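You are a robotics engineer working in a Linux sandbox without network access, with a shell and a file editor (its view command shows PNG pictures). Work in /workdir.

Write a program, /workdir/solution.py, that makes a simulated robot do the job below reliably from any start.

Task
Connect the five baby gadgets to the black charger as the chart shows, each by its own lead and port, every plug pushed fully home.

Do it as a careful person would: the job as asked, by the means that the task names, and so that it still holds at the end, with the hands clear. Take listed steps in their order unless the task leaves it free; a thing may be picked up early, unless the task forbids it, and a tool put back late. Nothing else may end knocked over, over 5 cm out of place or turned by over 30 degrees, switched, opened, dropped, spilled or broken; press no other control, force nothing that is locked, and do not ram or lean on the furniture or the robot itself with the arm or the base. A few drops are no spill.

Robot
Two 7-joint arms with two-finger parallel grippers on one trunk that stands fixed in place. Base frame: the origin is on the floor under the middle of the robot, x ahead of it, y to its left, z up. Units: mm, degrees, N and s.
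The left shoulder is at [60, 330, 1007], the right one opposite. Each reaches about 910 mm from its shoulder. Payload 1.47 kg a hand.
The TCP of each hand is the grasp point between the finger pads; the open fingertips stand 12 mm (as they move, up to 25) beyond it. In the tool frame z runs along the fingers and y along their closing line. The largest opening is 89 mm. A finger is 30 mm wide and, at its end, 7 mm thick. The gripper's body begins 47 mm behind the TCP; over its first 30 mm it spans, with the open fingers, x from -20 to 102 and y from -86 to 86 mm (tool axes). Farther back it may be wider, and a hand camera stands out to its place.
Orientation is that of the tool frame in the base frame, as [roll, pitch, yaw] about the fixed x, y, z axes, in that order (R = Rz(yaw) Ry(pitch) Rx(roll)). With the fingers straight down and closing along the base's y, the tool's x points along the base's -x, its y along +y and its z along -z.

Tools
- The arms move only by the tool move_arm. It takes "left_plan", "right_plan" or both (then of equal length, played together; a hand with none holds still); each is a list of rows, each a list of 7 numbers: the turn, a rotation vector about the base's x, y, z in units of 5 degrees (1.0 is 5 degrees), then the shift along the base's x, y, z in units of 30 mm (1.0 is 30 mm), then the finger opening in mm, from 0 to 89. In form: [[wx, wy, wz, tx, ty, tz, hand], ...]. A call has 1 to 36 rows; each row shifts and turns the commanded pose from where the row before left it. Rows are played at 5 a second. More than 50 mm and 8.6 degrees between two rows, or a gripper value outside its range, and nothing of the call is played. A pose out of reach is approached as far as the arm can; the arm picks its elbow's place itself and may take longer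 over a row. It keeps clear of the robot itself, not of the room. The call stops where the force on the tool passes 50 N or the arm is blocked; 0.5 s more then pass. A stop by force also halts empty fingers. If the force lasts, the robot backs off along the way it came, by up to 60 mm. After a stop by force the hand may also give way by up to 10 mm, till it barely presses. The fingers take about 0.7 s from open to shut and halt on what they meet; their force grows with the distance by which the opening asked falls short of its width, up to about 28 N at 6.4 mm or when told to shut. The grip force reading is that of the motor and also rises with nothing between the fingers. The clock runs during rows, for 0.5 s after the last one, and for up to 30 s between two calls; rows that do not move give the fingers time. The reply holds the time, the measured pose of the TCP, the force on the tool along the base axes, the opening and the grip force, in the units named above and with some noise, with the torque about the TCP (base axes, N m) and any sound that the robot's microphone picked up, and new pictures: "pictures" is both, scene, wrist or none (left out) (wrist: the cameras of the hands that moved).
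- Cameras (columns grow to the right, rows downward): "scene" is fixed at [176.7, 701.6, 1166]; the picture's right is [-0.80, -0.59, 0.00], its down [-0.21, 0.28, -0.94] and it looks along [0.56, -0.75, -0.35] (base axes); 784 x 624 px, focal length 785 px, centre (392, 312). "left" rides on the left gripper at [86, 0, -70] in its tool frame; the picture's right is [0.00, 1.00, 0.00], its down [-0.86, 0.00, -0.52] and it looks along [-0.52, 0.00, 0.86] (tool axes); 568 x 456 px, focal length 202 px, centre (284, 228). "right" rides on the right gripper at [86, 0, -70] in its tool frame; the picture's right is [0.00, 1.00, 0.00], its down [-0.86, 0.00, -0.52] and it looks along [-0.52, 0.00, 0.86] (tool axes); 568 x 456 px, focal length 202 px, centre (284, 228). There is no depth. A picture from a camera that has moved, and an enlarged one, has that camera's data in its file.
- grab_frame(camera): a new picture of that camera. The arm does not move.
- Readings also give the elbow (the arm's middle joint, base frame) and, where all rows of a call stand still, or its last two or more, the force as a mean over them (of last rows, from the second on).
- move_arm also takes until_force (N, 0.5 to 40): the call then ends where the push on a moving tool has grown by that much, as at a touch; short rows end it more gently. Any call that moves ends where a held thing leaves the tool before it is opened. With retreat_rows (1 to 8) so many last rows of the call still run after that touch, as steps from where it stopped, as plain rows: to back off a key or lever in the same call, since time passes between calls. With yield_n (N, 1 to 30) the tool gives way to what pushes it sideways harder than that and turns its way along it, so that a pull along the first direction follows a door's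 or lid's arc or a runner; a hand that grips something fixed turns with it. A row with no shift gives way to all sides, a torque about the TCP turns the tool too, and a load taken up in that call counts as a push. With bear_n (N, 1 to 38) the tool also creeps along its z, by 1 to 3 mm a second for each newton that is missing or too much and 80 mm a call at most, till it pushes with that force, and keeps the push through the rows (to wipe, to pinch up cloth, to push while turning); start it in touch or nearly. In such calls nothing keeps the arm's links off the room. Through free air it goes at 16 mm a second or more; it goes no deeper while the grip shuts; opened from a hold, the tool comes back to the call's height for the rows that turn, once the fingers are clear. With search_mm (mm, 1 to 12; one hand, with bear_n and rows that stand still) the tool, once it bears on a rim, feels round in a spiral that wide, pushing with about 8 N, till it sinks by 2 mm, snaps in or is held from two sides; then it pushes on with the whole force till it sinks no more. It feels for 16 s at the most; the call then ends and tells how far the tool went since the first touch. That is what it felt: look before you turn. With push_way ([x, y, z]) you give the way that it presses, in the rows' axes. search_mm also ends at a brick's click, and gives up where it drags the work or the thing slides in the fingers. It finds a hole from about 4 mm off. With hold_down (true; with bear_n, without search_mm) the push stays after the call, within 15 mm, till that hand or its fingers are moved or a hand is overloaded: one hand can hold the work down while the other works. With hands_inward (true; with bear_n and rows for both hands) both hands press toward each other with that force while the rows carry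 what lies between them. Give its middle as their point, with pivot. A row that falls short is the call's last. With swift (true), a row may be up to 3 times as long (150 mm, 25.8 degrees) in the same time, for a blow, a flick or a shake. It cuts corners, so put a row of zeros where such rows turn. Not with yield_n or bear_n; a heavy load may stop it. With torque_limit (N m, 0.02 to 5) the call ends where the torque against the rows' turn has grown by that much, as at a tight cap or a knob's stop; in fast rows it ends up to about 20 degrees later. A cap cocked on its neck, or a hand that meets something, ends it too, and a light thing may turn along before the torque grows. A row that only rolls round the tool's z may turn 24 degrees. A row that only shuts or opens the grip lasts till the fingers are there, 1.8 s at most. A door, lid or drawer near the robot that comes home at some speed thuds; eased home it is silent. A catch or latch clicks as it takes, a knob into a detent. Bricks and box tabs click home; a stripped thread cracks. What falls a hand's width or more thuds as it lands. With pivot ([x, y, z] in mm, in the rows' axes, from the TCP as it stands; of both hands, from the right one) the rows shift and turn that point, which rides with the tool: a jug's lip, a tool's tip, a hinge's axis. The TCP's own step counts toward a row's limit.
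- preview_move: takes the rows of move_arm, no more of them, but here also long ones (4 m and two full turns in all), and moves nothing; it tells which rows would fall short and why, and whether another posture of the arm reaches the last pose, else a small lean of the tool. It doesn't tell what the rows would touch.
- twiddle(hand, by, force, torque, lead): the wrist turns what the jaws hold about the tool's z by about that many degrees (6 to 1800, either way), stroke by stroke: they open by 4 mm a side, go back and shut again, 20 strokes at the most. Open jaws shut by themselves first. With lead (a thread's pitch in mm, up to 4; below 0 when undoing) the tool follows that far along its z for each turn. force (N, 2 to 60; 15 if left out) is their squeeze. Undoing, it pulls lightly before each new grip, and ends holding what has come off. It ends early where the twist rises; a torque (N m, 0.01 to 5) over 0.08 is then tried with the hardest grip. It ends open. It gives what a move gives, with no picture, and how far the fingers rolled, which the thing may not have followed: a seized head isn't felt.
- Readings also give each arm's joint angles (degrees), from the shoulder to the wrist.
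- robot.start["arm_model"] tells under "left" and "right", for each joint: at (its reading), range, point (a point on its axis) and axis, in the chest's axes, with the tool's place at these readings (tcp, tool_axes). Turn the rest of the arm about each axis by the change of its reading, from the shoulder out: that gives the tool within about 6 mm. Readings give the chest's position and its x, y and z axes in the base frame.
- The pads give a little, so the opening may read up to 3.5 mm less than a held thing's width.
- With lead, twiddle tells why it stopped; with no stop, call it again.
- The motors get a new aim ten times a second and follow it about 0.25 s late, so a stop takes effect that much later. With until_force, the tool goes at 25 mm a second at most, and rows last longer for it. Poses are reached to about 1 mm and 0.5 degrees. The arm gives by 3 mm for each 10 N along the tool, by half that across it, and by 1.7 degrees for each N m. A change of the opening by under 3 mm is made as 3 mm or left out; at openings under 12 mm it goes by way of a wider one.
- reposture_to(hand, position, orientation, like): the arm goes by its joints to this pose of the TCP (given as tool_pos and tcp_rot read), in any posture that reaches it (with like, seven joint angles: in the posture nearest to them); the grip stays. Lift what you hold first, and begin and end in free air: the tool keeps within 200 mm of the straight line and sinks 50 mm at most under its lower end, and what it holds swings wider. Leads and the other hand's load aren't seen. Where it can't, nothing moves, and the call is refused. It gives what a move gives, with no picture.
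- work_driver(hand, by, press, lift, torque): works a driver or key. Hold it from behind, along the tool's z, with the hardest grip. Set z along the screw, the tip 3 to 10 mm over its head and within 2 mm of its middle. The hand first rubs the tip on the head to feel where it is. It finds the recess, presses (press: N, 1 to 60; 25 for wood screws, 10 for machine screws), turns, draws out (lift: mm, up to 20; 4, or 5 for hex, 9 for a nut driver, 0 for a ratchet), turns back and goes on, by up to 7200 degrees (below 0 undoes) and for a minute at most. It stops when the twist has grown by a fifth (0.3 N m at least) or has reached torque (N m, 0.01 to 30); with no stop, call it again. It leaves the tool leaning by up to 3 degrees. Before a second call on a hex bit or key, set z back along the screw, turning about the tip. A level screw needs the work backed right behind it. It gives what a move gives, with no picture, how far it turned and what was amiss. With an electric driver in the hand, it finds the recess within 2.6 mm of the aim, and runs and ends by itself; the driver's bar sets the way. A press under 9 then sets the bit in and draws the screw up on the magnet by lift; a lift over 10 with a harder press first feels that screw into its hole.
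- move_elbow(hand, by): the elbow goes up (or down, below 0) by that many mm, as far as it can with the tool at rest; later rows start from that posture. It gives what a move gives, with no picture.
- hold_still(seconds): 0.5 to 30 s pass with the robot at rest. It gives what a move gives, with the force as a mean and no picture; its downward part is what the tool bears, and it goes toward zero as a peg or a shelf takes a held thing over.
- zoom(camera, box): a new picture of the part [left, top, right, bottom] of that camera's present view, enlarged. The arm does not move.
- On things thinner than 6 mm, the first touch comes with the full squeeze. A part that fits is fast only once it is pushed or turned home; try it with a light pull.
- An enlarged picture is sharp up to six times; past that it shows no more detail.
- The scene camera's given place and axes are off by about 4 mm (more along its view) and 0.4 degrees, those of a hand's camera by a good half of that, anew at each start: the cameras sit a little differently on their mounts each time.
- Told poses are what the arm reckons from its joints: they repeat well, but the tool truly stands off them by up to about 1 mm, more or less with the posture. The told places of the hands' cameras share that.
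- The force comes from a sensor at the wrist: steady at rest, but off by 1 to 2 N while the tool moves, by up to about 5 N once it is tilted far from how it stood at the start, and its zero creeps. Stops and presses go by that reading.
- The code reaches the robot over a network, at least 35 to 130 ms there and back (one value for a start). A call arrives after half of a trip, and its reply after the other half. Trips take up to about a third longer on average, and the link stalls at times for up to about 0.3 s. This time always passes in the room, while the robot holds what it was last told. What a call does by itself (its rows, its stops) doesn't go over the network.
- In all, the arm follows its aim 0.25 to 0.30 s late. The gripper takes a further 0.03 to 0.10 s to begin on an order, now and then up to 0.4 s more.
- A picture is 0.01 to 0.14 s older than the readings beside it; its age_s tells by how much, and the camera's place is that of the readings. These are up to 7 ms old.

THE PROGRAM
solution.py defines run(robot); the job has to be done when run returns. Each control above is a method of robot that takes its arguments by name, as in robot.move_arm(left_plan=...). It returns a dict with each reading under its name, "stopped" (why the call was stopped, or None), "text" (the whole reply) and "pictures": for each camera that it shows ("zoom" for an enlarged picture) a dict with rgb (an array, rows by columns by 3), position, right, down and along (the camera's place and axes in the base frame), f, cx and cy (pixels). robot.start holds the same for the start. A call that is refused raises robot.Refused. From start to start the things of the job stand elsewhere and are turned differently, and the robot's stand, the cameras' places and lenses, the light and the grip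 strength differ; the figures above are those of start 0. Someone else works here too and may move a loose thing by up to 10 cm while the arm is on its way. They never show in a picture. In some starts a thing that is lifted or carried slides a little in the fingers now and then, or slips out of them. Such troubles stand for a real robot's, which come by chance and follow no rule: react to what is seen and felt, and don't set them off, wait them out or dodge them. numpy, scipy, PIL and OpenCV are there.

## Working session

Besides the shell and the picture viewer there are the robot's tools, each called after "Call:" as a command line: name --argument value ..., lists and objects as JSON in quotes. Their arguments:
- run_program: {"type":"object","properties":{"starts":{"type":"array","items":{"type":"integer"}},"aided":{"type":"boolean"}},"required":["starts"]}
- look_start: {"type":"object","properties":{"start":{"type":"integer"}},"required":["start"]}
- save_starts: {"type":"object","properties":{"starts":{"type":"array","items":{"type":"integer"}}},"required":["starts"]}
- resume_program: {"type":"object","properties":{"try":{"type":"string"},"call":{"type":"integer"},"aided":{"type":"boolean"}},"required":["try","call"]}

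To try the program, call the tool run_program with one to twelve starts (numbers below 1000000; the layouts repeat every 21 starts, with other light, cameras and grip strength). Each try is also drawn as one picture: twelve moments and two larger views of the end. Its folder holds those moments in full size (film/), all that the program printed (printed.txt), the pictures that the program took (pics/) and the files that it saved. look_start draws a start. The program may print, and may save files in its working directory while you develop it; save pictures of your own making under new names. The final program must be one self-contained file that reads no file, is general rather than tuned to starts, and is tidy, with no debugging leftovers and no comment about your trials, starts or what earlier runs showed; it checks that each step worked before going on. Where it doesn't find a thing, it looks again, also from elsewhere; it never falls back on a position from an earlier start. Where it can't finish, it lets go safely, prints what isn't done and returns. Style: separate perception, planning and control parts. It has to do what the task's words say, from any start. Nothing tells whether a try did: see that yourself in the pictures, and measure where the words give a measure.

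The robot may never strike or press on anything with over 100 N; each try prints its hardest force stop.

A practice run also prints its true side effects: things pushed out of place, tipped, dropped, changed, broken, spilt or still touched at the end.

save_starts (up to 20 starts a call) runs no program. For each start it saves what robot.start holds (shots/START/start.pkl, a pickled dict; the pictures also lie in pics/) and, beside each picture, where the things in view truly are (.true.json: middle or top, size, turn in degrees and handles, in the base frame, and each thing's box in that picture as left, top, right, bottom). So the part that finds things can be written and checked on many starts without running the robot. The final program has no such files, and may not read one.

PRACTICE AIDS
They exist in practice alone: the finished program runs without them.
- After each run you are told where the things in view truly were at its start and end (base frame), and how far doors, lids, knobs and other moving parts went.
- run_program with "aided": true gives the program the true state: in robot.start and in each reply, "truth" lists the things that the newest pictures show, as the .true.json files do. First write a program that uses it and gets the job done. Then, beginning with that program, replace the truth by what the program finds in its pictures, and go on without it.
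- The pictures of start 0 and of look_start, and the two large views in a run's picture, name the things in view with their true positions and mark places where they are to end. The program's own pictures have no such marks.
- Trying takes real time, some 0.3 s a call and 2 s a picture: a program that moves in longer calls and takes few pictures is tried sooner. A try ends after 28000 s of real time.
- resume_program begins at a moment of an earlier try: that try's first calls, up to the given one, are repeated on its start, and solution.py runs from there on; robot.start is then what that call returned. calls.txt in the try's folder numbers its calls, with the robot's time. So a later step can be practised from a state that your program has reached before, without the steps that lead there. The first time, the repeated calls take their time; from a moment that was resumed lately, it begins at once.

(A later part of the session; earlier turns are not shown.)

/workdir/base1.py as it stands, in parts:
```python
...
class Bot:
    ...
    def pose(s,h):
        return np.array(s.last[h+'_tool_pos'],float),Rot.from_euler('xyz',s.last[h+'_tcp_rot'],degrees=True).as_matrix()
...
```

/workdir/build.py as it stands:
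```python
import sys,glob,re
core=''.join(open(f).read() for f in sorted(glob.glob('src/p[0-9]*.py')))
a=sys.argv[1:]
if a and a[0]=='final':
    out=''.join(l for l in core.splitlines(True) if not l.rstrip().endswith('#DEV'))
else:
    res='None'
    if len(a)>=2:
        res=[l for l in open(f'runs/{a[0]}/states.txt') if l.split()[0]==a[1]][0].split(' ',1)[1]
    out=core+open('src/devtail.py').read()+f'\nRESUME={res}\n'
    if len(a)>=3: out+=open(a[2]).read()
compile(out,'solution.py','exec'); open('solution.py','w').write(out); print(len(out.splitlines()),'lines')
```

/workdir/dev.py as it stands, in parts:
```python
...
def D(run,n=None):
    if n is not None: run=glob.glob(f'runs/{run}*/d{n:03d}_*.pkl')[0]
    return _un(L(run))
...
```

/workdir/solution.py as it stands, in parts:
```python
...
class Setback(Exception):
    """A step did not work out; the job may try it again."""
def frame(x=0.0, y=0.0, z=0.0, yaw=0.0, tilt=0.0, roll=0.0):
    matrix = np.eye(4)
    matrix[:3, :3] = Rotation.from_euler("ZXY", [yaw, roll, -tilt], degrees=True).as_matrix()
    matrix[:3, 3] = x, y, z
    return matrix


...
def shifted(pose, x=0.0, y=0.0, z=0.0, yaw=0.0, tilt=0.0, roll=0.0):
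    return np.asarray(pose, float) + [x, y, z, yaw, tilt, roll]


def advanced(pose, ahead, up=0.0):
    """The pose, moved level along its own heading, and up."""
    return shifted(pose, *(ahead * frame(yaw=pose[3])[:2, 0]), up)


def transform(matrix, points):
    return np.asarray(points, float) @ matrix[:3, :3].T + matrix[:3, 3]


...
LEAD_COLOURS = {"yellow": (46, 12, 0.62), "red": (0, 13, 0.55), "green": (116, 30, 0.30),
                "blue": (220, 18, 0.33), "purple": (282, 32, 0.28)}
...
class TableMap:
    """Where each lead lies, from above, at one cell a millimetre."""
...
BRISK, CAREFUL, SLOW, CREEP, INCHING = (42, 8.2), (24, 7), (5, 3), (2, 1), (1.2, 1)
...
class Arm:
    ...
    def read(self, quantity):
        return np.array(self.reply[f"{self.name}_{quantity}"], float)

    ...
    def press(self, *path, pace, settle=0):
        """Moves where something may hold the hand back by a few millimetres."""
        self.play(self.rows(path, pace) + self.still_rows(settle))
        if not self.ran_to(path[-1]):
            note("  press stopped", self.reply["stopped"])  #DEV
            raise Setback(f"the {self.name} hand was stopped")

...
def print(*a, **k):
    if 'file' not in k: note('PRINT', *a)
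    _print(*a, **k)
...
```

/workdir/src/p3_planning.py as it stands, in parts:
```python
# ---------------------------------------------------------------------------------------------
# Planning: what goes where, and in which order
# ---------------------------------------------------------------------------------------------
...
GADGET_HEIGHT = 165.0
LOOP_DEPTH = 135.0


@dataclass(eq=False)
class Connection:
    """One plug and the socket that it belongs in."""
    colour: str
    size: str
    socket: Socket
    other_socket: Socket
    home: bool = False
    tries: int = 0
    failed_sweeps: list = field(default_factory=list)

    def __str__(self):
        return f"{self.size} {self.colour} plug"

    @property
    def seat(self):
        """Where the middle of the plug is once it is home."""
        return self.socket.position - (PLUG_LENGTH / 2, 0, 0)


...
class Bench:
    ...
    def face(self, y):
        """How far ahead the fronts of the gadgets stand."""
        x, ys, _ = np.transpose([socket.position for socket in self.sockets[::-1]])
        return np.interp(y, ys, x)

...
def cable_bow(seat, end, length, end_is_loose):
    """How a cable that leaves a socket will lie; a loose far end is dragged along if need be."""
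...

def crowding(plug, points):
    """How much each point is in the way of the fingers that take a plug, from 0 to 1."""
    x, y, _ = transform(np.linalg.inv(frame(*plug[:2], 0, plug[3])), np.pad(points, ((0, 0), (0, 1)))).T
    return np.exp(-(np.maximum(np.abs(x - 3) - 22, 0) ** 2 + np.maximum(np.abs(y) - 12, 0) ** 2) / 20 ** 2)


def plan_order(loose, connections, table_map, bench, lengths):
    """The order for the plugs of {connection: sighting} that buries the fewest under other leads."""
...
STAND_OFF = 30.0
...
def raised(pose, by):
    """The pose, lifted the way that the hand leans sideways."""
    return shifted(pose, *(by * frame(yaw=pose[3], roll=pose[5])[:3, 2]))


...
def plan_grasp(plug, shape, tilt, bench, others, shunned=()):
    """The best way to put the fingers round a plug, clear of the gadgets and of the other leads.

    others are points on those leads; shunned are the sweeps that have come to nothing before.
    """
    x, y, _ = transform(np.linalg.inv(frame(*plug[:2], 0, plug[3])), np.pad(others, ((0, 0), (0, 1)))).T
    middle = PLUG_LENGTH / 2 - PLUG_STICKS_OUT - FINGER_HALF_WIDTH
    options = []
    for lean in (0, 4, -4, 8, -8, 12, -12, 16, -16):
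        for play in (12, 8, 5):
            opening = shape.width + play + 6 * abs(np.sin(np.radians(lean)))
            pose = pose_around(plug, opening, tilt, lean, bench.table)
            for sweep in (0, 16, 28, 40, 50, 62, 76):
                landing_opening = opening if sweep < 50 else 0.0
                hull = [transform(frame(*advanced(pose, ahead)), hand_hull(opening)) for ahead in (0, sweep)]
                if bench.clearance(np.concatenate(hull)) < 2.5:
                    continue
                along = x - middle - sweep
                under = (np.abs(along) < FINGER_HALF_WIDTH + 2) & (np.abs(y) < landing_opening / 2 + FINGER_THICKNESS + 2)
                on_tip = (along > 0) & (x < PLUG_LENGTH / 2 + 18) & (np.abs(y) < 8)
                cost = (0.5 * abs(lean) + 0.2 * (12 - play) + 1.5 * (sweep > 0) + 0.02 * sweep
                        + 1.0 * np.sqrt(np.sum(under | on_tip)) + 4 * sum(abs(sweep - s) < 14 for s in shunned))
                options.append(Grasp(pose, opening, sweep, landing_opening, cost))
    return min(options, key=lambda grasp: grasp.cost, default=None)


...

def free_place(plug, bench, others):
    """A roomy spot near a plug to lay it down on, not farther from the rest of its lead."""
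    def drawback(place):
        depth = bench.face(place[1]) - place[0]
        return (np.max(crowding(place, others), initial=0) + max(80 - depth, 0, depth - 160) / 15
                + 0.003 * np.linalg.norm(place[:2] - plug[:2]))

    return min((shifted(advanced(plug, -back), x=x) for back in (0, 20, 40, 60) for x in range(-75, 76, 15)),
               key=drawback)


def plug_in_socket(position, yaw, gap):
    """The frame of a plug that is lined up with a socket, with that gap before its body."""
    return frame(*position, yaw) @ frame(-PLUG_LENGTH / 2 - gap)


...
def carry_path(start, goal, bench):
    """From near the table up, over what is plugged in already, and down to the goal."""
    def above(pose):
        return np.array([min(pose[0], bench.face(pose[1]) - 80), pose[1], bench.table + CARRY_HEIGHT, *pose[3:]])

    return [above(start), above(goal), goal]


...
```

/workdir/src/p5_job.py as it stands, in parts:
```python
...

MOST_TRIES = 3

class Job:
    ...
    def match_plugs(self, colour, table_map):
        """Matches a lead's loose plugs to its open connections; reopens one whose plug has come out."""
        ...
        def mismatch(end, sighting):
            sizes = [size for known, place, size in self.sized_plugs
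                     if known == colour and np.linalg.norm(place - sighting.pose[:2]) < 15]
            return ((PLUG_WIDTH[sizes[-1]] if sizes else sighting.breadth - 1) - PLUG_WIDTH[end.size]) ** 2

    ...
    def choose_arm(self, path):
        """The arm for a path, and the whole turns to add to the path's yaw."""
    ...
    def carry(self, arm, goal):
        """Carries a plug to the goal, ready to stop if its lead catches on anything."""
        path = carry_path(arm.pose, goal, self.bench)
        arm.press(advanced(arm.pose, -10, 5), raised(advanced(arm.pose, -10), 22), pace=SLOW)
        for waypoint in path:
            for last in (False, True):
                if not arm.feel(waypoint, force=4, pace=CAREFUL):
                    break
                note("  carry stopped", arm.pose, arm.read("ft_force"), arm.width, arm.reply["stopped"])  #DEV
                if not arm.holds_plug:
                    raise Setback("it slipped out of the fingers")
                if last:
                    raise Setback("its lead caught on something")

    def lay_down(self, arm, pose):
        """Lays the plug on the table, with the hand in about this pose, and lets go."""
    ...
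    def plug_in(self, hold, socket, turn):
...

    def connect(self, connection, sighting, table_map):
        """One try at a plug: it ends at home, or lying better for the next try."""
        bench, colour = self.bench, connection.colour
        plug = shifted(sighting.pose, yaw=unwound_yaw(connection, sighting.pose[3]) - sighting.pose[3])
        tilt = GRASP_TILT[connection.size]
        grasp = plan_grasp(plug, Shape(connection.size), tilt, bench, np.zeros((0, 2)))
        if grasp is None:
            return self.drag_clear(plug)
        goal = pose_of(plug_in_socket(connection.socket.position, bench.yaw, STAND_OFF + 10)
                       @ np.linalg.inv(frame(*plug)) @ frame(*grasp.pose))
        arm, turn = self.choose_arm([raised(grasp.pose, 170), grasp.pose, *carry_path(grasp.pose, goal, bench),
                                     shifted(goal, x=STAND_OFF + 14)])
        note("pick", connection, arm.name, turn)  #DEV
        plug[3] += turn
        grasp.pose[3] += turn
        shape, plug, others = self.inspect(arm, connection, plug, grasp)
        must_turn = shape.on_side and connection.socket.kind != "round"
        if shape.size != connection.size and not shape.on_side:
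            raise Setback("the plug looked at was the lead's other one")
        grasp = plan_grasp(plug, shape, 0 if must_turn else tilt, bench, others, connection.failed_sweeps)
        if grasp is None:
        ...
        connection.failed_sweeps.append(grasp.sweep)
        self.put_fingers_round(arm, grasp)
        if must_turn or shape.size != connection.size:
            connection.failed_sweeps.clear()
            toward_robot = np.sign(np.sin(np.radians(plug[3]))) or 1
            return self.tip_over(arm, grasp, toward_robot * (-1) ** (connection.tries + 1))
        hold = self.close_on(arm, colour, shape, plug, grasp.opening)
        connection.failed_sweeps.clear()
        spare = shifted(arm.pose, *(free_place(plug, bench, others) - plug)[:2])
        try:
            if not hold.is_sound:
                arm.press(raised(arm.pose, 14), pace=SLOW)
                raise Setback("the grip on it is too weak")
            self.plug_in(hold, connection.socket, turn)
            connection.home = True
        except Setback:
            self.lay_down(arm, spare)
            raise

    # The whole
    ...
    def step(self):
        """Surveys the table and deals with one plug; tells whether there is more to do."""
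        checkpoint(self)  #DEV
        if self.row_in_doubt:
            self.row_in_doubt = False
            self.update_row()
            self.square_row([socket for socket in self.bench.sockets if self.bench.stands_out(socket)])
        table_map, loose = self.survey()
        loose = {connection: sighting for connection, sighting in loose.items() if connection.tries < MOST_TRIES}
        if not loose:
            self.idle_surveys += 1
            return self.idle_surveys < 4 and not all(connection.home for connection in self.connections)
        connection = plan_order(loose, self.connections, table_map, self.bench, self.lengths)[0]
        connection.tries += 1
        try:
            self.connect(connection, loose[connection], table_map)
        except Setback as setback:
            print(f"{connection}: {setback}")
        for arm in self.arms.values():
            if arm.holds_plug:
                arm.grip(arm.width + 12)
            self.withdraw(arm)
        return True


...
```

View /workdir/v/a.png

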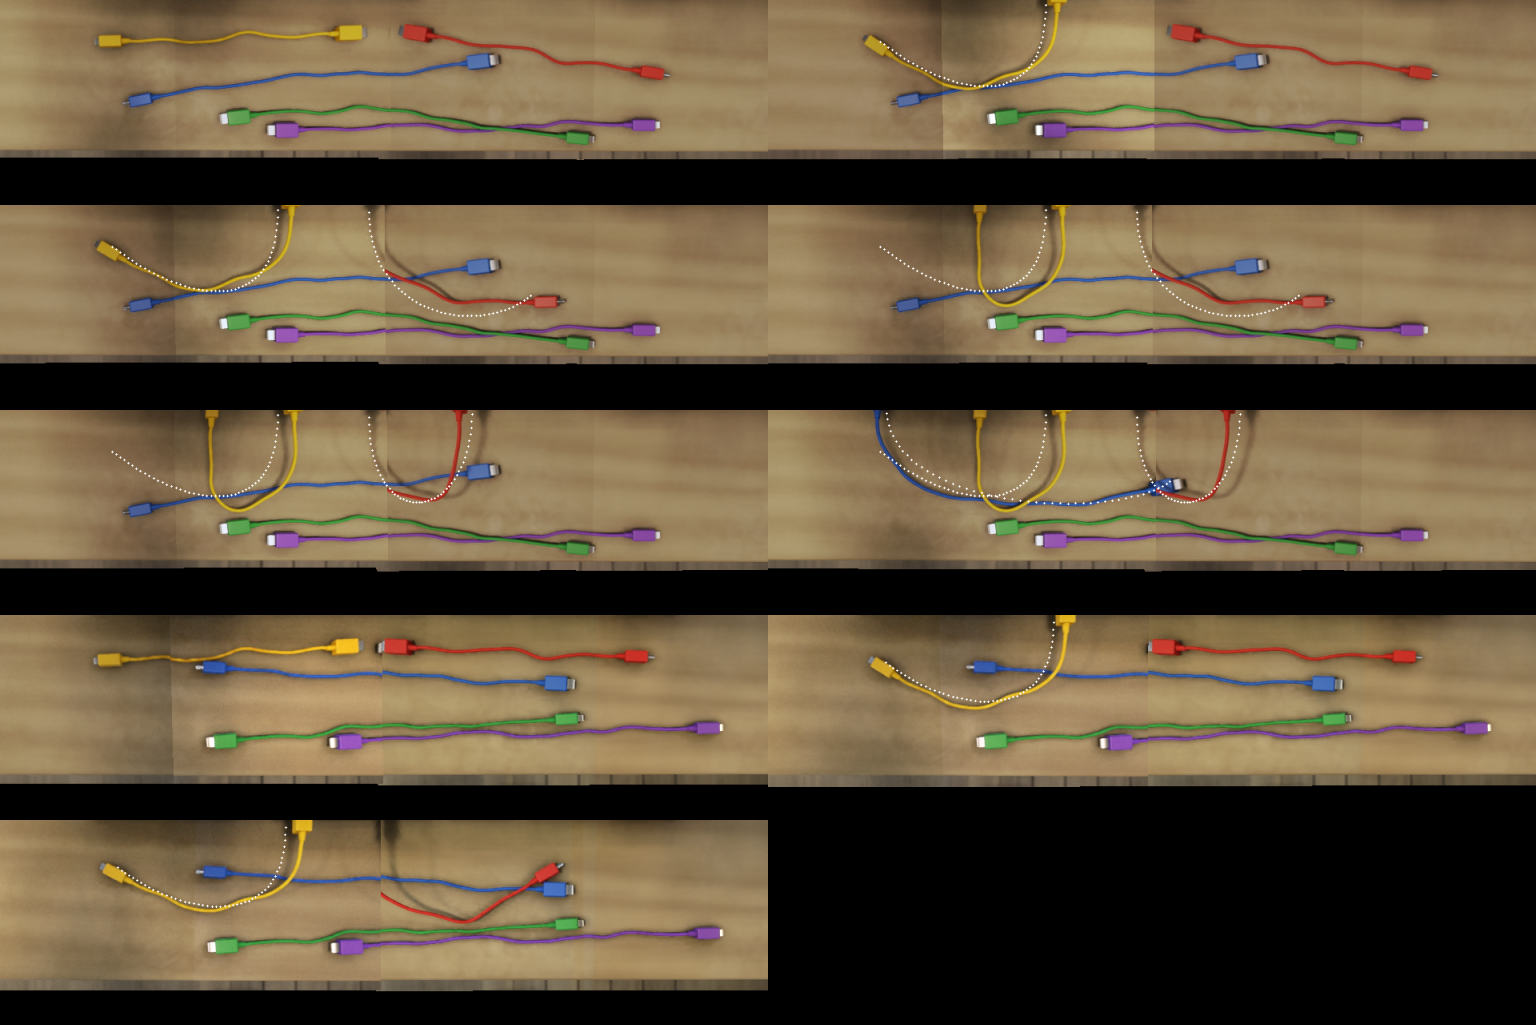

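```bash
cd /workdir && python - <<'EOF'
s=open('src/p3_planning.py').read()
a=s.index('def crowding'); b=s.index('# ---------------------------------------------------------------------------------------------\n# Planning: grasps')
s=s[:a]+'''def seen_from(plug, points):
    """How far points on the table lie ahead of a plug and to its left."""
    return ((points - plug[:2]) @ frame(yaw=plug[3])[:2, :2]).T


def crowding(plug, points):
    """How much each point is in the way of the fingers that take a plug, from 0 to 1."""
    x, y = seen_from(plug, points)
    return np.exp(-(np.maximum(np.abs(x - 3) - 22, 0) ** 2 + np.maximum(np.abs(y) - 12, 0) ** 2) / 20 ** 2)


class Forecast:
    """Foresees how the cables will lie, to find the order that buries the fewest plugs under them.

    Throughout, done is the set of connections that are open now and will have been made by then.
    """

    def __init__(self, loose, connections, table_map, bench, lengths):
        self.loose, self.table_map, self.bench, self.lengths = loose, table_map, bench, lengths
        self.partner = {a: b for a in connections for b in connections if a.colour == b.colour and a is not b}
        self.ends = {colour: frozenset(c for c in connections if c.colour == colour) for colour in LEAD_COLOURS}
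        for name in ("cable", "place", "hindrance", "best"):
            setattr(self, name, lru_cache(maxsize=None)(getattr(self, name)))
        self.order = self.best(frozenset())[1]
        note("order", *[f"{c.size[0]}{c.colour[0]}:{self.trouble(c, frozenset(self.order[:i])):.1f}" for i, c in enumerate(self.order)])  #DEV

    def cable(self, colour, done):
        if not done:
            return self.table_map.points(colour)[::3]
        first = min(done, key=str)
        other = self.partner[first]
        is_loose = other in self.loose and other not in done
        return cable_bow(first.seat[:2], (self.loose[other].pose if is_loose else other.seat)[:2],
                         self.lengths[colour], is_loose)

    def place(self, connection, partner_done):
        if not partner_done:
            return self.loose[connection].pose
        behind, end = self.cable(connection.colour, frozenset([self.partner[connection]]))[-2:]
        return np.array([*end, 0, np.degrees(np.arctan2(*(end - behind)[::-1])), 0, 0])

    def hindrance(self, connection, partner_done, colour, done):
        """A cable hinders most where it hangs from a socket, and when both its ends are fast."""
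        points = self.cable(colour, done)
        plugged = sum(end.home or end in done for end in self.ends[colour])
        hanging = np.clip((110 - self.bench.face(points[:, 1]) + points[:, 0]) / 40, 0, 1) * (plugged > 0)
        weight = (0.4, 0.8, 1.3)[plugged] + 2 * hanging
        return np.max(weight * crowding(self.place(connection, partner_done), points), initial=0)

    def trouble(self, connection, done):
        partner_done = self.partner[connection] in done
        plug = self.place(connection, partner_done)
        cost = np.clip((52 - self.bench.face(plug[1]) + plug[0]) / 15, 0, 1)
        cost += 0.002 * np.linalg.norm(plug[:2] - self.loose[connection].pose[:2])
        cost += 0.02 * sum(all(end.home or end in done for end in ends) for ends in self.ends.values())
        cost += 0.5 * connection.setbacks * (not done)
        for colour in set(LEAD_COLOURS) - {connection.colour}:
            hindrance = self.hindrance(connection, partner_done, colour, done & self.ends[colour])
            cost += min(hindrance, BURIED) + 0.1 * hindrance
        return cost

    def best(self, done):
        options = [(self.trouble(c, done) + self.best(done | {c})[0], [c] + self.best(done | {c})[1])
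                   for c in self.loose if c not in done]
        return min(options, key=lambda option: option[0], default=(0.0, []))

    def in_the_way(self):
        """A plug that the next connection would bury, and that had better be moved aside first."""
        first = self.order[0]
        for connection in self.order[1:]:
            before, after = (self.hindrance(connection, False, first.colour, frozenset(done)) for done in ([], [first]))
            if connection.colour != first.colour and after > max(BURIED, before + 0.3) and connection.moves < 2:
                return connection
        return None

    def free_place(self, connection):
        """How far to shift a plug so that it lies free until its turn comes."""
        plug, partner = self.loose[connection].pose, self.partner[connection]
        stages = [frozenset(self.order[:count]) for count in range(self.order.index(connection) + 1)]
        others = np.concatenate([self.cable(colour, done) for colour, ends in self.ends.items()
                                 for done in {stage & ends for stage in stages} if colour != connection.colour])
        anchor = (self.loose[partner].pose if partner in self.loose else partner.seat)[:2]
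        tether = max(np.linalg.norm(plug[:2] - anchor), self.lengths[connection.colour] - 70)

        def drawback(shift):
            place = shifted(plug, *shift)
            depth = self.bench.face(place[1]) - place[0]
            return (np.max(crowding(place, others), initial=0) + max(70 - depth, 0, depth - 165) / 15
                    + max(np.linalg.norm(place[:2] - anchor) - tether, 0) / 30 + 0.002 * np.hypot(*shift))

        return min(((x, y) for x in range(-105, 106, 15) for y in range(-120, 121, 15)), key=drawback)


'''+s[b:]
a=s.index('def free_place(plug'); b=s.index('def plug_in_socket')
s=s[:a]+s[b:]
s=s.replace("    x, y, _ = transform(np.linalg.inv(frame(*plug[:2], 0, plug[3])), np.pad(others, ((0, 0), (0, 1)))).T\n","    x, y = seen_from(plug, others)\n")
s=s.replace("LOOP_DEPTH = 135.0\n","LOOP_DEPTH = 135.0\nBURIED = 1.1\n")
s=s.replace("    tries: int = 0\n","    tries: int = 0\n    setbacks: int = 0\n    moves: int = 0\n")
open('src/p3_planning.py','w').write(s)

s=open('src/p5_job.py').read()
s=s.replace("sighting.breadth - 1)","sighting.breadth - 0.5)")
s=s.replace('''    def connect(self, connection, sighting, table_map):
        """One try at a plug: it ends at home, or lying better for the next try."""''','''    def handle(self, connection, sighting, shift, only_move):
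        """One try at a plug: it ends at home, or lying better, shifted that far, for the next try."""''')
s=s.replace('''        arm, turn = self.choose_arm([raised(grasp.pose, 170), grasp.pose, *carry_path(grasp.pose, goal, bench),
                                     shifted(goal, x=STAND_OFF + 14)])
        note("pick", connection, arm.name, turn)  #DEV''','''        onward = [shifted(grasp.pose, *shift)] if only_move else \\
            [*carry_path(grasp.pose, goal, bench), shifted(goal, x=STAND_OFF + 14)]
        arm, turn = self.choose_arm([raised(grasp.pose, 170), grasp.pose, *onward])
        note("pick", connection, arm.name, turn, shift, "MOVE" * only_move)  #DEV''')
s=s.replace('''        spare = shifted(arm.pose, *(free_place(plug, bench, others) - plug)[:2])
        try:
            if not hold.is_sound:
                arm.press(raised(arm.pose, 14), pace=SLOW)
                raise Setback("the grip on it is too weak")
            self.plug_in(hold, connection.socket, turn)
            connection.home = True
        except Setback:
            self.lay_down(arm, spare)
            raise
''','''        spare = shifted(arm.pose, *shift)
        try:
            arm.press(advanced(arm.pose, -10, 5), raised(advanced(arm.pose, -10), 22), pace=SLOW)
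            if hold.is_sound and not only_move:
                self.plug_in(hold, connection.socket, turn)
                connection.home = True
        finally:
            if not connection.home:
                self.lay_down(arm, spare)
''')
s=s.replace('''        path = carry_path(arm.pose, goal, self.bench)
        arm.press(advanced(arm.pose, -10, 5), raised(advanced(arm.pose, -10), 22), pace=SLOW)
        for waypoint in path:''','''        for waypoint in carry_path(arm.pose, goal, self.bench):''')
s=s.replace('''        connection = plan_order(loose, self.connections, table_map, self.bench, self.lengths)[0]
        connection.tries += 1
        try:
            self.connect(connection, loose[connection], table_map)
        except Setback as setback:
''','''        forecast = Forecast(loose, self.connections, table_map, self.bench, self.lengths)
        obstacle = forecast.in_the_way()
        connection = obstacle or forecast.order[0]
        connection.tries += 1
        connection.moves += connection is obstacle
        try:
            self.handle(connection, loose[connection], forecast.free_place(connection), connection is obstacle)
        except Setback as setback:
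            connection.setbacks += 1
''')
s=s.replace("MOST_TRIES = 3","MOST_TRIES = 4")
open('src/p5_job.py','w').write(s)
EOF
cat > t.py <<'EOF'
exec(open('dev.py').read())
def note(*a): print(*a)
for run in ['010_start0','010_start4']:
    fs=sorted(glob.glob(f'runs/{run}/d*_survey.pkl'))
    job=object.__new__(Job); job.lengths=dict.fromkeys(LEAD_COLOURS,250.); job.sized_plugs=[]
    for f in fs[:3]:
        d=D(f); b=d['bench']; face=b.face(b.middle)
        job.connections=d['connections']; job.bench=b
        m=TableMap(d['views'],b.table,(face-260,b.middle-560),(face-4,b.middle+560))
        loose={}
        for c in LEAD_COLOURS: loose.update(job.match_plugs(c,m))
        t=time.time(); F=Forecast(loose,job.connections,m,b,job.lengths)
        print(F.in_the_way(),[F.free_place(c) for c in F.order],time.time()-t)
EOF
python t.py; python build.py; python -m pyflakes solution.py 2>&1 | head
```

```text
order ly:0.3 lr:0.3 lg:0.3 lp:0.0 lb:0.0 sy:0.0 sb:0.0 sr:0.3 sp:0.1 sg:0.1
None [(-15, 120), (-75, -60), (0, 0), (45, -30), (-15, 30), (0, 0), (-15, 0), (0, 0), (15, 15), (30, 0)] 0.263596773147583
order lr:0.3 lg:0.3 lp:0.0 lb:0.0 sy:0.0 sb:0.0 sr:0.3 sp:0.1 sg:0.1
None [(-75, -60), (0, 0), (45, -15), (-15, 30), (0, 0), (-15, 0), (0, 0), (15, 15), (30, 0)] 0.19795680046081543
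order lg:0.3 lp:0.0 lb:0.1 sy:0.0 sb:0.0 sr:0.0 sp:0.1 sg:0.1
None [(0, 0), (45, -15), (15, 15), (0, 0), (-15, 0), (30, 0), (15, 0), (105, 45)] 0.15054941177368164
order sr:0.0 ly:0.7 lg:0.0 lb:0.1 lr:0.6 sg:0.5 sp:0.0 sy:0.1 sb:1.5 lp:0.1
None [(-15, 15), (-75, 105), (0, 0), (0, 45), (-60, -15), (15, 60), (0, 0), (-15, -15), (-45, -120), (0, 0)] 0.2634284496307373
order lg:0.1 sr:0.0 lb:0.1 lr:0.6 sg:0.5 sp:0.0 sy:0.0 sb:1.5 lp:0.1
None [(0, -45), (-15, 15), (0, 0), (-60, -15), (15, 60), (0, 0), (0, 0), (-45, -120), (0, 0)] 0.20300030708312988
order lg:0.1 lb:0.5 sr:0.0 sg:0.4 sp:0.0 sy:0.0 sb:1.5 lp:0.1
None [(0, 0), (15, 120), (0, 0), (15, 0), (0, 0), (0, 0), (-45, -120), (0, 0)] 0.15915131568908691
1632 lines
python3.13: No module named pyflakes
```

Call:
run_program --starts '[0,4,5,12,13,19]' --aided true

```text
start 0: the program crashed; ended at 1451 s after 744 calls; force stops 2, the hardest at 55 N; side effects: none; picture: runs/012_start0/film.png
truly, at the start (base frame, mm): yellow lead middle [674.0, 219.0, 743.0]; large yellow plug middle [679.0, 71.0, 746.0], turned -178.0 degrees; small yellow plug middle [669.0, 365.0, 746.0], turned 2.0 degrees; blue lead middle [623.0, 118.0, 743.0]; large blue plug middle [644.0, -93.0, 746.0], turned -173.0 degrees; small blue plug middle [596.0, 329.0, 746.0], turned 11.0 degrees; green lead middle [573.0, -4.0, 744.0]; large green plug middle [575.0, 207.0, 746.0], turned 7.0 degrees; small green plug middle [550.0, -214.0, 746.0], turned 174.0 degrees; red lead middle [655.0, -162.0, 743.0]; large red plug middle [679.0, -17.0, 746.0], turned -9.0 degrees; small red plug middle [631.0, -308.0, 746.0], turned 171.0 degrees; purple lead middle [562.0, -75.0, 743.0]; large purple plug middle [559.0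, 148.0, 746.0], turned 1.0 degrees; small purple plug middle [566.0, -296.0, 746.0], turned 180.0 degrees; sound machine middle [759.0, 249.0, 781.0], turned -88.0 degrees
truly, at the end (base frame, mm): yellow lead middle [622.0, 199.0, 766.0]; large yellow plug middle [663.0, 137.0, 777.0], turned -79.0 degrees; small yellow plug middle [723.0, 249.0, 777.0], turned -90.0 degrees; blue lead middle [581.0, 257.0, 753.0]; large blue plug middle [599.0, 117.0, 750.0], turned -136.0 degrees; small blue plug middle [724.0, 358.0, 777.0], turned -90.0 degrees; green lead middle [540.0, 69.0, 680.0]; large green plug middle [677.0, 63.0, 777.0], turned -82.0 degrees; small green plug middle [505.0, 75.0, 488.0], turned 65.0 degrees; red lead middle [593.0, -115.0, 745.0]; large red plug middle [610.0, 18.0, 746.0], turned -7.0 degrees; small red plug middle [665.0, -206.0, 746.0], turned -114.0 degrees; purple lead middle [600.0, -158.0, 750.0]; large purple plug middle [565.0, 56.0, 746.0], turned -1.0 degrees; small purple plug middle [723.0, -306.0, 777.0], turned -90.0 degrees; night light middle [776.0, 357.0, 809.0], turned -90.0 degrees
large red plug: the left hand did not get where it should
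large purple plug: the left hand did not get where it should
large blue plug: the left hand did not get where it should
small red plug: the right hand did not get where it should
small red plug: it did not go into its socket
large blue plug: the fingers came down on something
large yellow plug: the left hand did not get where it should
large yellow plug: the left hand did not get where it should
small red plug: its socket is not where it was
Traceback (most recent call last):
  File "solution.py", line 1628, in run
    try: _run(p)
         ~~~~^^^
  File "solution.py", line 1571, in run
    while job.step():
          ~~~~~~~~^^
  File "solution.py", line 1543, in step
    self.update_row()
    ~~~~~~~~~~~~~~~^^
  File "solution.py", line 1225, in update_row
    found = self.scan_row(bench.table, bench.line[1], bench.middle, len(empty.ports), len(empty.gadgets))
  File "solution.py", line 1218, in scan_row
    raise Setback("not all sockets were found")
<run_path>.Setback: not all sockets were found

start 4: the program ran to its end; ended at 1459 s after 899 calls; force stops 0; side effects: none; picture: runs/012_start4/film.png
truly, at the start (base frame, mm): yellow lead middle [635.0, 171.0, 743.0]; large yellow plug middle [644.0, 24.0, 746.0], turned -176.0 degrees; small yellow plug middle [626.0, 317.0, 746.0], turned 4.0 degrees; blue lead middle [607.0, -26.0, 743.0]; large blue plug middle [596.0, -238.0, 746.0], turned 177.0 degrees; small blue plug middle [618.0, 187.0, 746.0], turned -3.0 degrees; green lead middle [541.0, -39.0, 743.0]; large green plug middle [526.0, 173.0, 746.0], turned 5.0 degrees; small green plug middle [552.0, -250.0, 746.0], turned -177.0 degrees; red lead middle [636.0, -190.0, 743.0]; large red plug middle [642.0, -43.0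, 746.0], turned -2.0 degrees; small red plug middle [630.0, -338.0, 746.0], turned 178.0 degrees; purple lead middle [534.0, -204.0, 743.0]; large purple plug middle [525.0, 19.0, 746.0], turned 3.0 degrees; small purple plug middle [541.0, -425.0, 746.0], turned -178.0 degrees; sound machine middle [726.0, 202.0, 781.0], turned -90.0 degrees
truly, at the end (base frame, mm): yellow lead middle [596.0, 143.0, 767.0]; large yellow plug middle [674.0, 99.0, 777.0], turned -89.0 degrees; small yellow plug middle [673.0, 201.0, 777.0], turned -90.0 degrees; blue lead middle [584.0, 160.0, 751.0]; large blue plug middle [583.0, -48.0, 746.0], turned -174.0 degrees; small blue plug middle [675.0, 311.0, 777.0], turned -90.0 degrees; green lead middle [506.0, -151.0, 740.0]; large green plug middle [553.0, 5.0, 750.0], turned 42.0 degrees; small green plug middle [634.0, -214.0, 747.0], turned -127.0 degrees; red lead middle [596.0, -62.0, 757.0]; large red plug middle [623.0, 70.0, 747.0], turned -30.0 degrees; small red plug middle [675.0, -142.0, 777.0], turned -90.0 degrees; purple lead middle [597.0, -183.0, 758.0]; large purple plug middle [674.0, -53.0, 778.0], turned -89.0 degrees; small purple plug middle [673.0, -353.0, 777.0], turned -97.0 degrees; stroller fan middle [726.0, -244.0, 820.0], turned -89.0 degrees
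large yellow plug: the fingers were held up beside it
large red plug: the fingers came down on something
large yellow plug: the fingers were held up beside it
large red plug: the fingers came down on something
large red plug: the fingers came down on something
small green plug: the fingers are not closed on the plug alone
small green plug: the right hand did not get where it should
large blue plug: another lead lies on it
large blue plug: another lead lies on it
large purple plug: the left hand did not get where it should
large purple plug: the left hand did not get where it should
large purple plug: it has shifted in the fingers
large red plug: the left hand did not get where it should
large blue plug: the fingers came down on something
large green plug: the fingers came down on something
large blue plug: the fingers came down on something

start 5: the program crashed; ended at 1283 s after 669 calls; force stops 0; side effects: none; picture: runs/012_start5/film.png
truly, at the start (base frame, mm): yellow lead middle [600.0, 171.0, 743.0]; large yellow plug middle [645.0, 31.0, 746.0], turned -167.0 degrees; small yellow plug middle [553.0, 310.0, 746.0], turned 16.0 degrees; blue lead middle [597.0, 150.0, 745.0]; large blue plug middle [577.0, -61.0, 746.0], turned 175.0 degrees; small blue plug middle [615.0, 362.0, 746.0], turned -2.0 degrees; green lead middle [588.0, 53.0, 746.0]; large green plug middle [597.0, 265.0, 749.0], turned 62.0 degrees; small green plug middle [579.0, -158.0, 747.0], turned 89.0 degrees; red lead middle [601.0, -158.0, 743.0]; large red plug middle [639.0, -17.0, 746.0], turned -23.0 degrees; small red plug middle [581.0, -304.0, 746.0], turned 173.0 degrees; purple lead middle [519.0, -93.0, 743.0]; large purple plug middle [528.0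, 129.0, 746.0], turned -2.0 degrees; small purple plug middle [509.0, -314.0, 746.0], turned 178.0 degrees; milk warmer middle [726.0, -84.0, 806.0], turned -90.0 degrees
truly, at the end (base frame, mm): yellow lead middle [575.0, 205.0, 753.0]; large yellow plug middle [546.0, 93.0, 749.0], turned -155.0 degrees; small yellow plug middle [673.0, 262.0, 777.0], turned -90.0 degrees; blue lead middle [570.0, 191.0, 750.0]; large blue plug middle [614.0, 81.0, 749.0], turned -123.0 degrees; small blue plug middle [632.0, 374.0, 746.0], turned -9.0 degrees; green lead middle [561.0, 61.0, 743.0]; large green plug middle [591.0, 268.0, 746.0], turned -16.0 degrees; small green plug middle [563.0, -150.0, 746.0], turned -179.0 degrees; red lead middle [597.0, -24.0, 767.0]; large red plug middle [672.0, 41.0, 777.0], turned -89.0 degrees; small red plug middle [675.0, -84.0, 777.0], turned -90.0 degrees; purple lead middle [462.0, -117.0, 731.0]; large purple plug middle [518.0, 74.0, 746.0], turned -41.0 degrees; small purple plug middle [513.0, -319.0, 746.0], turned -160.0 degrees; five-port charger middle [725.0, 80.0, 777.0], turned -90.0 degrees
large yellow plug: it slipped out of the fingers
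small purple plug: it did not go into its socket
large yellow plug: the left hand did not get where it should
large blue plug: the left hand did not get where it should
small green plug: neither arm reaches
large green plug: the plug looked at was the lead's other one
large blue plug: it did not go into its socket
Traceback (most recent call last):
  File "solution.py", line 1628, in run
    try: _run(p)
         ~~~~^^^
  File "solution.py", line 1571, in run
    while job.step():
          ~~~~~~~~^^
  File "solution.py", line 1563, in step
    self.withdraw(arm)
    ~~~~~~~~~~~~~^^^^^
  File "solution.py", line 1280, in withdraw
    arm.move(clear, np.array([back, clear[1], self.bench.table + 170, clear[3], 5, 0]))
    ~~~~~~~~^^^^^^^^^^^^^^^^^^^^^^^^^^^^^^^^^^^^^^^^^^^^^^^^^^^^^^^^^^^^^^^^^^^^^^^^^^^
  File "solution.py", line 991, in move
    raise Setback(f"the {self.name} hand did not get where it should")
<run_path>.Setback: the left hand did not get where it should

start 12: the program crashed; ended at 635 s after 313 calls; force stops 0; side effects: none; picture: runs/012_start12/film.png
truly, at the start (base frame, mm): yellow lead middle [640.0, 154.0, 743.0]; large yellow plug middle [625.0, 7.0, 746.0], turned 174.0 degrees; small yellow plug middle [655.0, 299.0, 746.0], turned -6.0 degrees; blue lead middle [591.0, 57.0, 743.0]; large blue plug middle [607.0, -155.0, 746.0], turned -176.0 degrees; small blue plug middle [575.0, 269.0, 746.0], turned 4.0 degrees; green lead middle [581.0, -57.0, 743.0]; large green plug middle [564.0, 154.0, 746.0], turned 5.0 degrees; small green plug middle [596.0, -268.0, 746.0], turned -177.0 degrees; red lead middle [622.0, -230.0, 743.0]; large red plug middle [641.0, -83.0, 746.0], turned -9.0 degrees; small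 red plug middle [596.0, -375.0, 746.0], turned 167.0 degrees; purple lead middle [541.0, -131.0, 743.0]; large purple plug middle [525.0, 91.0, 746.0], turned 4.0 degrees; small purple plug middle [556.0, -352.0, 746.0], turned -176.0 degrees; sound machine middle [726.0, 202.0, 781.0], turned -90.0 degrees
truly, at the end (base frame, mm): yellow lead middle [630.0, 211.0, 743.0]; large yellow plug middle [619.0, 64.0, 746.0], turned -176.0 degrees; small yellow plug middle [664.0, 352.0, 746.0], turned -17.0 degrees; blue lead middle [542.0, 42.0, 743.0]; large blue plug middle [569.0, -155.0, 746.0], turned -156.0 degrees; small blue plug middle [543.0, 251.0, 746.0], turned 6.0 degrees; green lead middle [580.0, -57.0, 743.0]; large green plug middle [563.0, 155.0, 746.0], turned 5.0 degrees; small green plug middle [595.0, -268.0, 746.0], turned -174.0 degrees; red lead middle [604.0, -52.0, 754.0]; large red plug middle [654.0, 70.0, 746.0], turned -42.0 degrees; small red plug middle [672.0, -133.0, 777.0], turned -91.0 degrees; purple lead middle [533.0, -132.0, 744.0]; large purple plug middle [517.0, 90.0, 746.0], turned 4.0 degrees; small purple plug middle [552.0, -352.0, 746.0], turned -175.0 degrees; milk pump middle [727.0, -352.0, 779.0], turned -90.0 degrees
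large blue plug: the right hand did not get where it should
large yellow plug: the fingers are not closed on the plug alone
large purple plug: it did not go into its socket
Traceback (most recent call last):
  File "solution.py", line 1628, in run
    try: _run(p)
         ~~~~^^^
  File "solution.py", line 1571, in run
    while job.step():
          ~~~~~~~~^^
  File "solution.py", line 1563, in step
    self.withdraw(arm)
    ~~~~~~~~~~~~~^^^^^
  File "solution.py", line 1280, in withdraw
    arm.move(clear, np.array([back, clear[1], self.bench.table + 170, clear[3], 5, 0]))
    ~~~~~~~~^^^^^^^^^^^^^^^^^^^^^^^^^^^^^^^^^^^^^^^^^^^^^^^^^^^^^^^^^^^^^^^^^^^^^^^^^^^
  File "solution.py", line 991, in move
    raise Setback(f"the {self.name} hand did not get where it should")
<run_path>.Setback: the left hand did not get where it should

start 13: the program crashed; ended at 1246 s after 615 calls; force stops 0; side effects: none; picture: runs/012_start13/film.png
truly, at the start (base frame, mm): yellow lead middle [578.0, 171.0, 743.0]; large yellow plug middle [605.0, 26.0, 749.0], turned -168.0 degrees; small yellow plug middle [556.0, 315.0, 746.0], turned 5.0 degrees; blue lead middle [605.0, 16.0, 743.0]; large blue plug middle [600.0, -196.0, 746.0], turned 179.0 degrees; small blue plug middle [611.0, 229.0, 746.0], turned -1.0 degrees; green lead middle [576.0, -73.0, 744.0]; large green plug middle [619.0, 134.0, 747.0], turned -19.0 degrees; small green plug middle [557.0, -283.0, 746.0], turned 176.0 degrees; red lead middle [619.0, -225.0, 743.0]; large red plug middle [637.0, -78.0, 746.0], turned -7.0 degrees; small red plug middle [602.0, -372.0, 746.0], turned 173.0 degrees; purple lead middle [515.0, -133.0, 743.0]; large purple plug middle [516.0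, 89.0, 746.0], turned 0.0 degrees; small purple plug middle [514.0, -355.0, 746.0], turned 180.0 degrees; milk warmer middle [712.0, -138.0, 806.0], turned -86.0 degrees
truly, at the end (base frame, mm): yellow lead middle [545.0, 181.0, 743.0]; large yellow plug middle [576.0, 40.0, 746.0], turned -171.0 degrees; small yellow plug middle [547.0, 317.0, 746.0], turned -16.0 degrees; blue lead middle [573.0, -12.0, 747.0]; large blue plug middle [619.0, -195.0, 749.0], turned -159.0 degrees; small blue plug middle [529.0, 177.0, 746.0], turned 37.0 degrees; green lead middle [564.0, -69.0, 745.0]; large green plug middle [611.0, 130.0, 747.0], turned -35.0 degrees; small green plug middle [558.0, -279.0, 746.0], turned 177.0 degrees; red lead middle [588.0, -75.0, 755.0]; large red plug middle [628.0, 41.0, 746.0], turned -38.0 degrees; small red plug middle [675.0, -138.0, 777.0], turned -90.0 degrees; purple lead middle [523.0, -134.0, 743.0]; large purple plug middle [531.0, 88.0, 746.0], turned -1.0 degrees; small purple plug middle [512.0, -355.0, 746.0], turned 178.0 degrees; stroller fan middle [727.0, -243.0, 820.0], turned -90.0 degrees
large blue plug: it has shifted in the fingers
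large purple plug: it has shifted in the fingers
large red plug: the left hand did not get where it should
small yellow plug: the left hand did not get where it should
large blue plug: it did not go into its socket
large purple plug: its socket is not where it was
large red plug: neither arm reaches
small yellow plug: it did not go into its socket
Traceback (most recent call last):
  File "solution.py", line 1628, in run
    try: _run(p)
         ~~~~^^^
  File "solution.py", line 1571, in run
    while job.step():
          ~~~~~~~~^^
  File "solution.py", line 1563, in step
    self.withdraw(arm)
    ~~~~~~~~~~~~~^^^^^
  File "solution.py", line 1280, in withdraw
    arm.move(clear, np.array([back, clear[1], self.bench.table + 170, clear[3], 5, 0]))
    ~~~~~~~~^^^^^^^^^^^^^^^^^^^^^^^^^^^^^^^^^^^^^^^^^^^^^^^^^^^^^^^^^^^^^^^^^^^^^^^^^^^
  File "solution.py", line 991, in move
    raise Setback(f"the {self.name} hand did not get where it should")
<run_path>.Setback: the left hand did not get where it should

start 19: the program crashed; ended at 1053 s after 582 calls; force stops 0; side effects: none; picture: runs/012_start19/film.png
truly, at the start (base frame, mm): yellow lead middle [594.0, 155.0, 743.0]; large yellow plug middle [641.0, 15.0, 746.0], turned -162.0 degrees; small yellow plug middle [548.0, 294.0, 746.0], turned 18.0 degrees; blue lead middle [603.0, -10.0, 743.0]; large blue plug middle [601.0, -222.0, 746.0], turned 179.0 degrees; small blue plug middle [606.0, 202.0, 746.0], turned -3.0 degrees; green lead middle [562.0, -3.0, 743.0]; large green plug middle [560.0, 209.0, 746.0], turned 1.0 degrees; small green plug middle [565.0, -215.0, 746.0], turned -179.0 degrees; red lead middle [623.0, -217.0, 743.0]; large red plug middle [649.0,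 -72.0, 746.0], turned -10.0 degrees; small red plug middle [591.0, -362.0, 746.0], turned 166.0 degrees; purple lead middle [518.0, -137.0, 743.0]; large purple plug middle [528.0, 85.0, 746.0], turned -3.0 degrees; small purple plug middle [507.0, -358.0, 746.0], turned 177.0 degrees; stroller fan middle [726.0, -243.0, 820.0], turned -90.0 degrees
truly, at the end (base frame, mm): yellow lead middle [585.0, 111.0, 755.0]; large yellow plug middle [614.0, 7.0, 749.0], turned -110.0 degrees; small yellow plug middle [672.0, 199.0, 777.0], turned -87.0 degrees; blue lead middle [590.0, 8.0, 759.0]; large blue plug middle [674.0, 68.0, 778.0], turned -87.0 degrees; small blue plug middle [613.0, 106.0, 748.0], turned -50.0 degrees; green lead middle [548.0, -113.0, 749.0]; large green plug middle [523.0, 88.0, 746.0], turned -8.0 degrees; small green plug middle [673.0, -243.0, 777.0], turned -90.0 degrees; red lead middle [602.0, -72.0, 753.0]; large red plug middle [668.0, 29.0, 746.0], turned -46.0 degrees; small red plug middle [675.0, -134.0, 777.0], turned -90.0 degrees; purple lead middle [589.0, -194.0, 761.0]; large purple plug middle [673.0, -47.0, 777.0], turned -84.0 degrees; small purple plug middle [673.0, -352.0, 776.0], turned -91.0 degrees; five-port charger middle [727.0, 31.0, 777.0], turned -90.0 degrees
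large yellow plug: it did not go into its socket
large purple plug: the left hand did not get where it should
small blue plug: the fingers are not closed on the plug alone
large purple plug: the plug looked at was the lead's other one
small purple plug: it did not go into its socket
large purple plug: the right hand did not get where it should
Traceback (most recent call last):
  File "solution.py", line 1628, in run
    try: _run(p)
         ~~~~^^^
  File "solution.py", line 1571, in run
    while job.step():
          ~~~~~~~~^^
  File "solution.py", line 1563, in step
    self.withdraw(arm)
    ~~~~~~~~~~~~~^^^^^
  File "solution.py", line 1280, in withdraw
    arm.move(clear, np.array([back, clear[1], self.bench.table + 170, clear[3], 5, 0]))
    ~~~~~~~~^^^^^^^^^^^^^^^^^^^^^^^^^^^^^^^^^^^^^^^^^^^^^^^^^^^^^^^^^^^^^^^^^^^^^^^^^^^
  File "solution.py", line 991, in move
    raise Setback(f"the {self.name} hand did not get where it should")
<run_path>.Setback: the right hand did not get where it should
```

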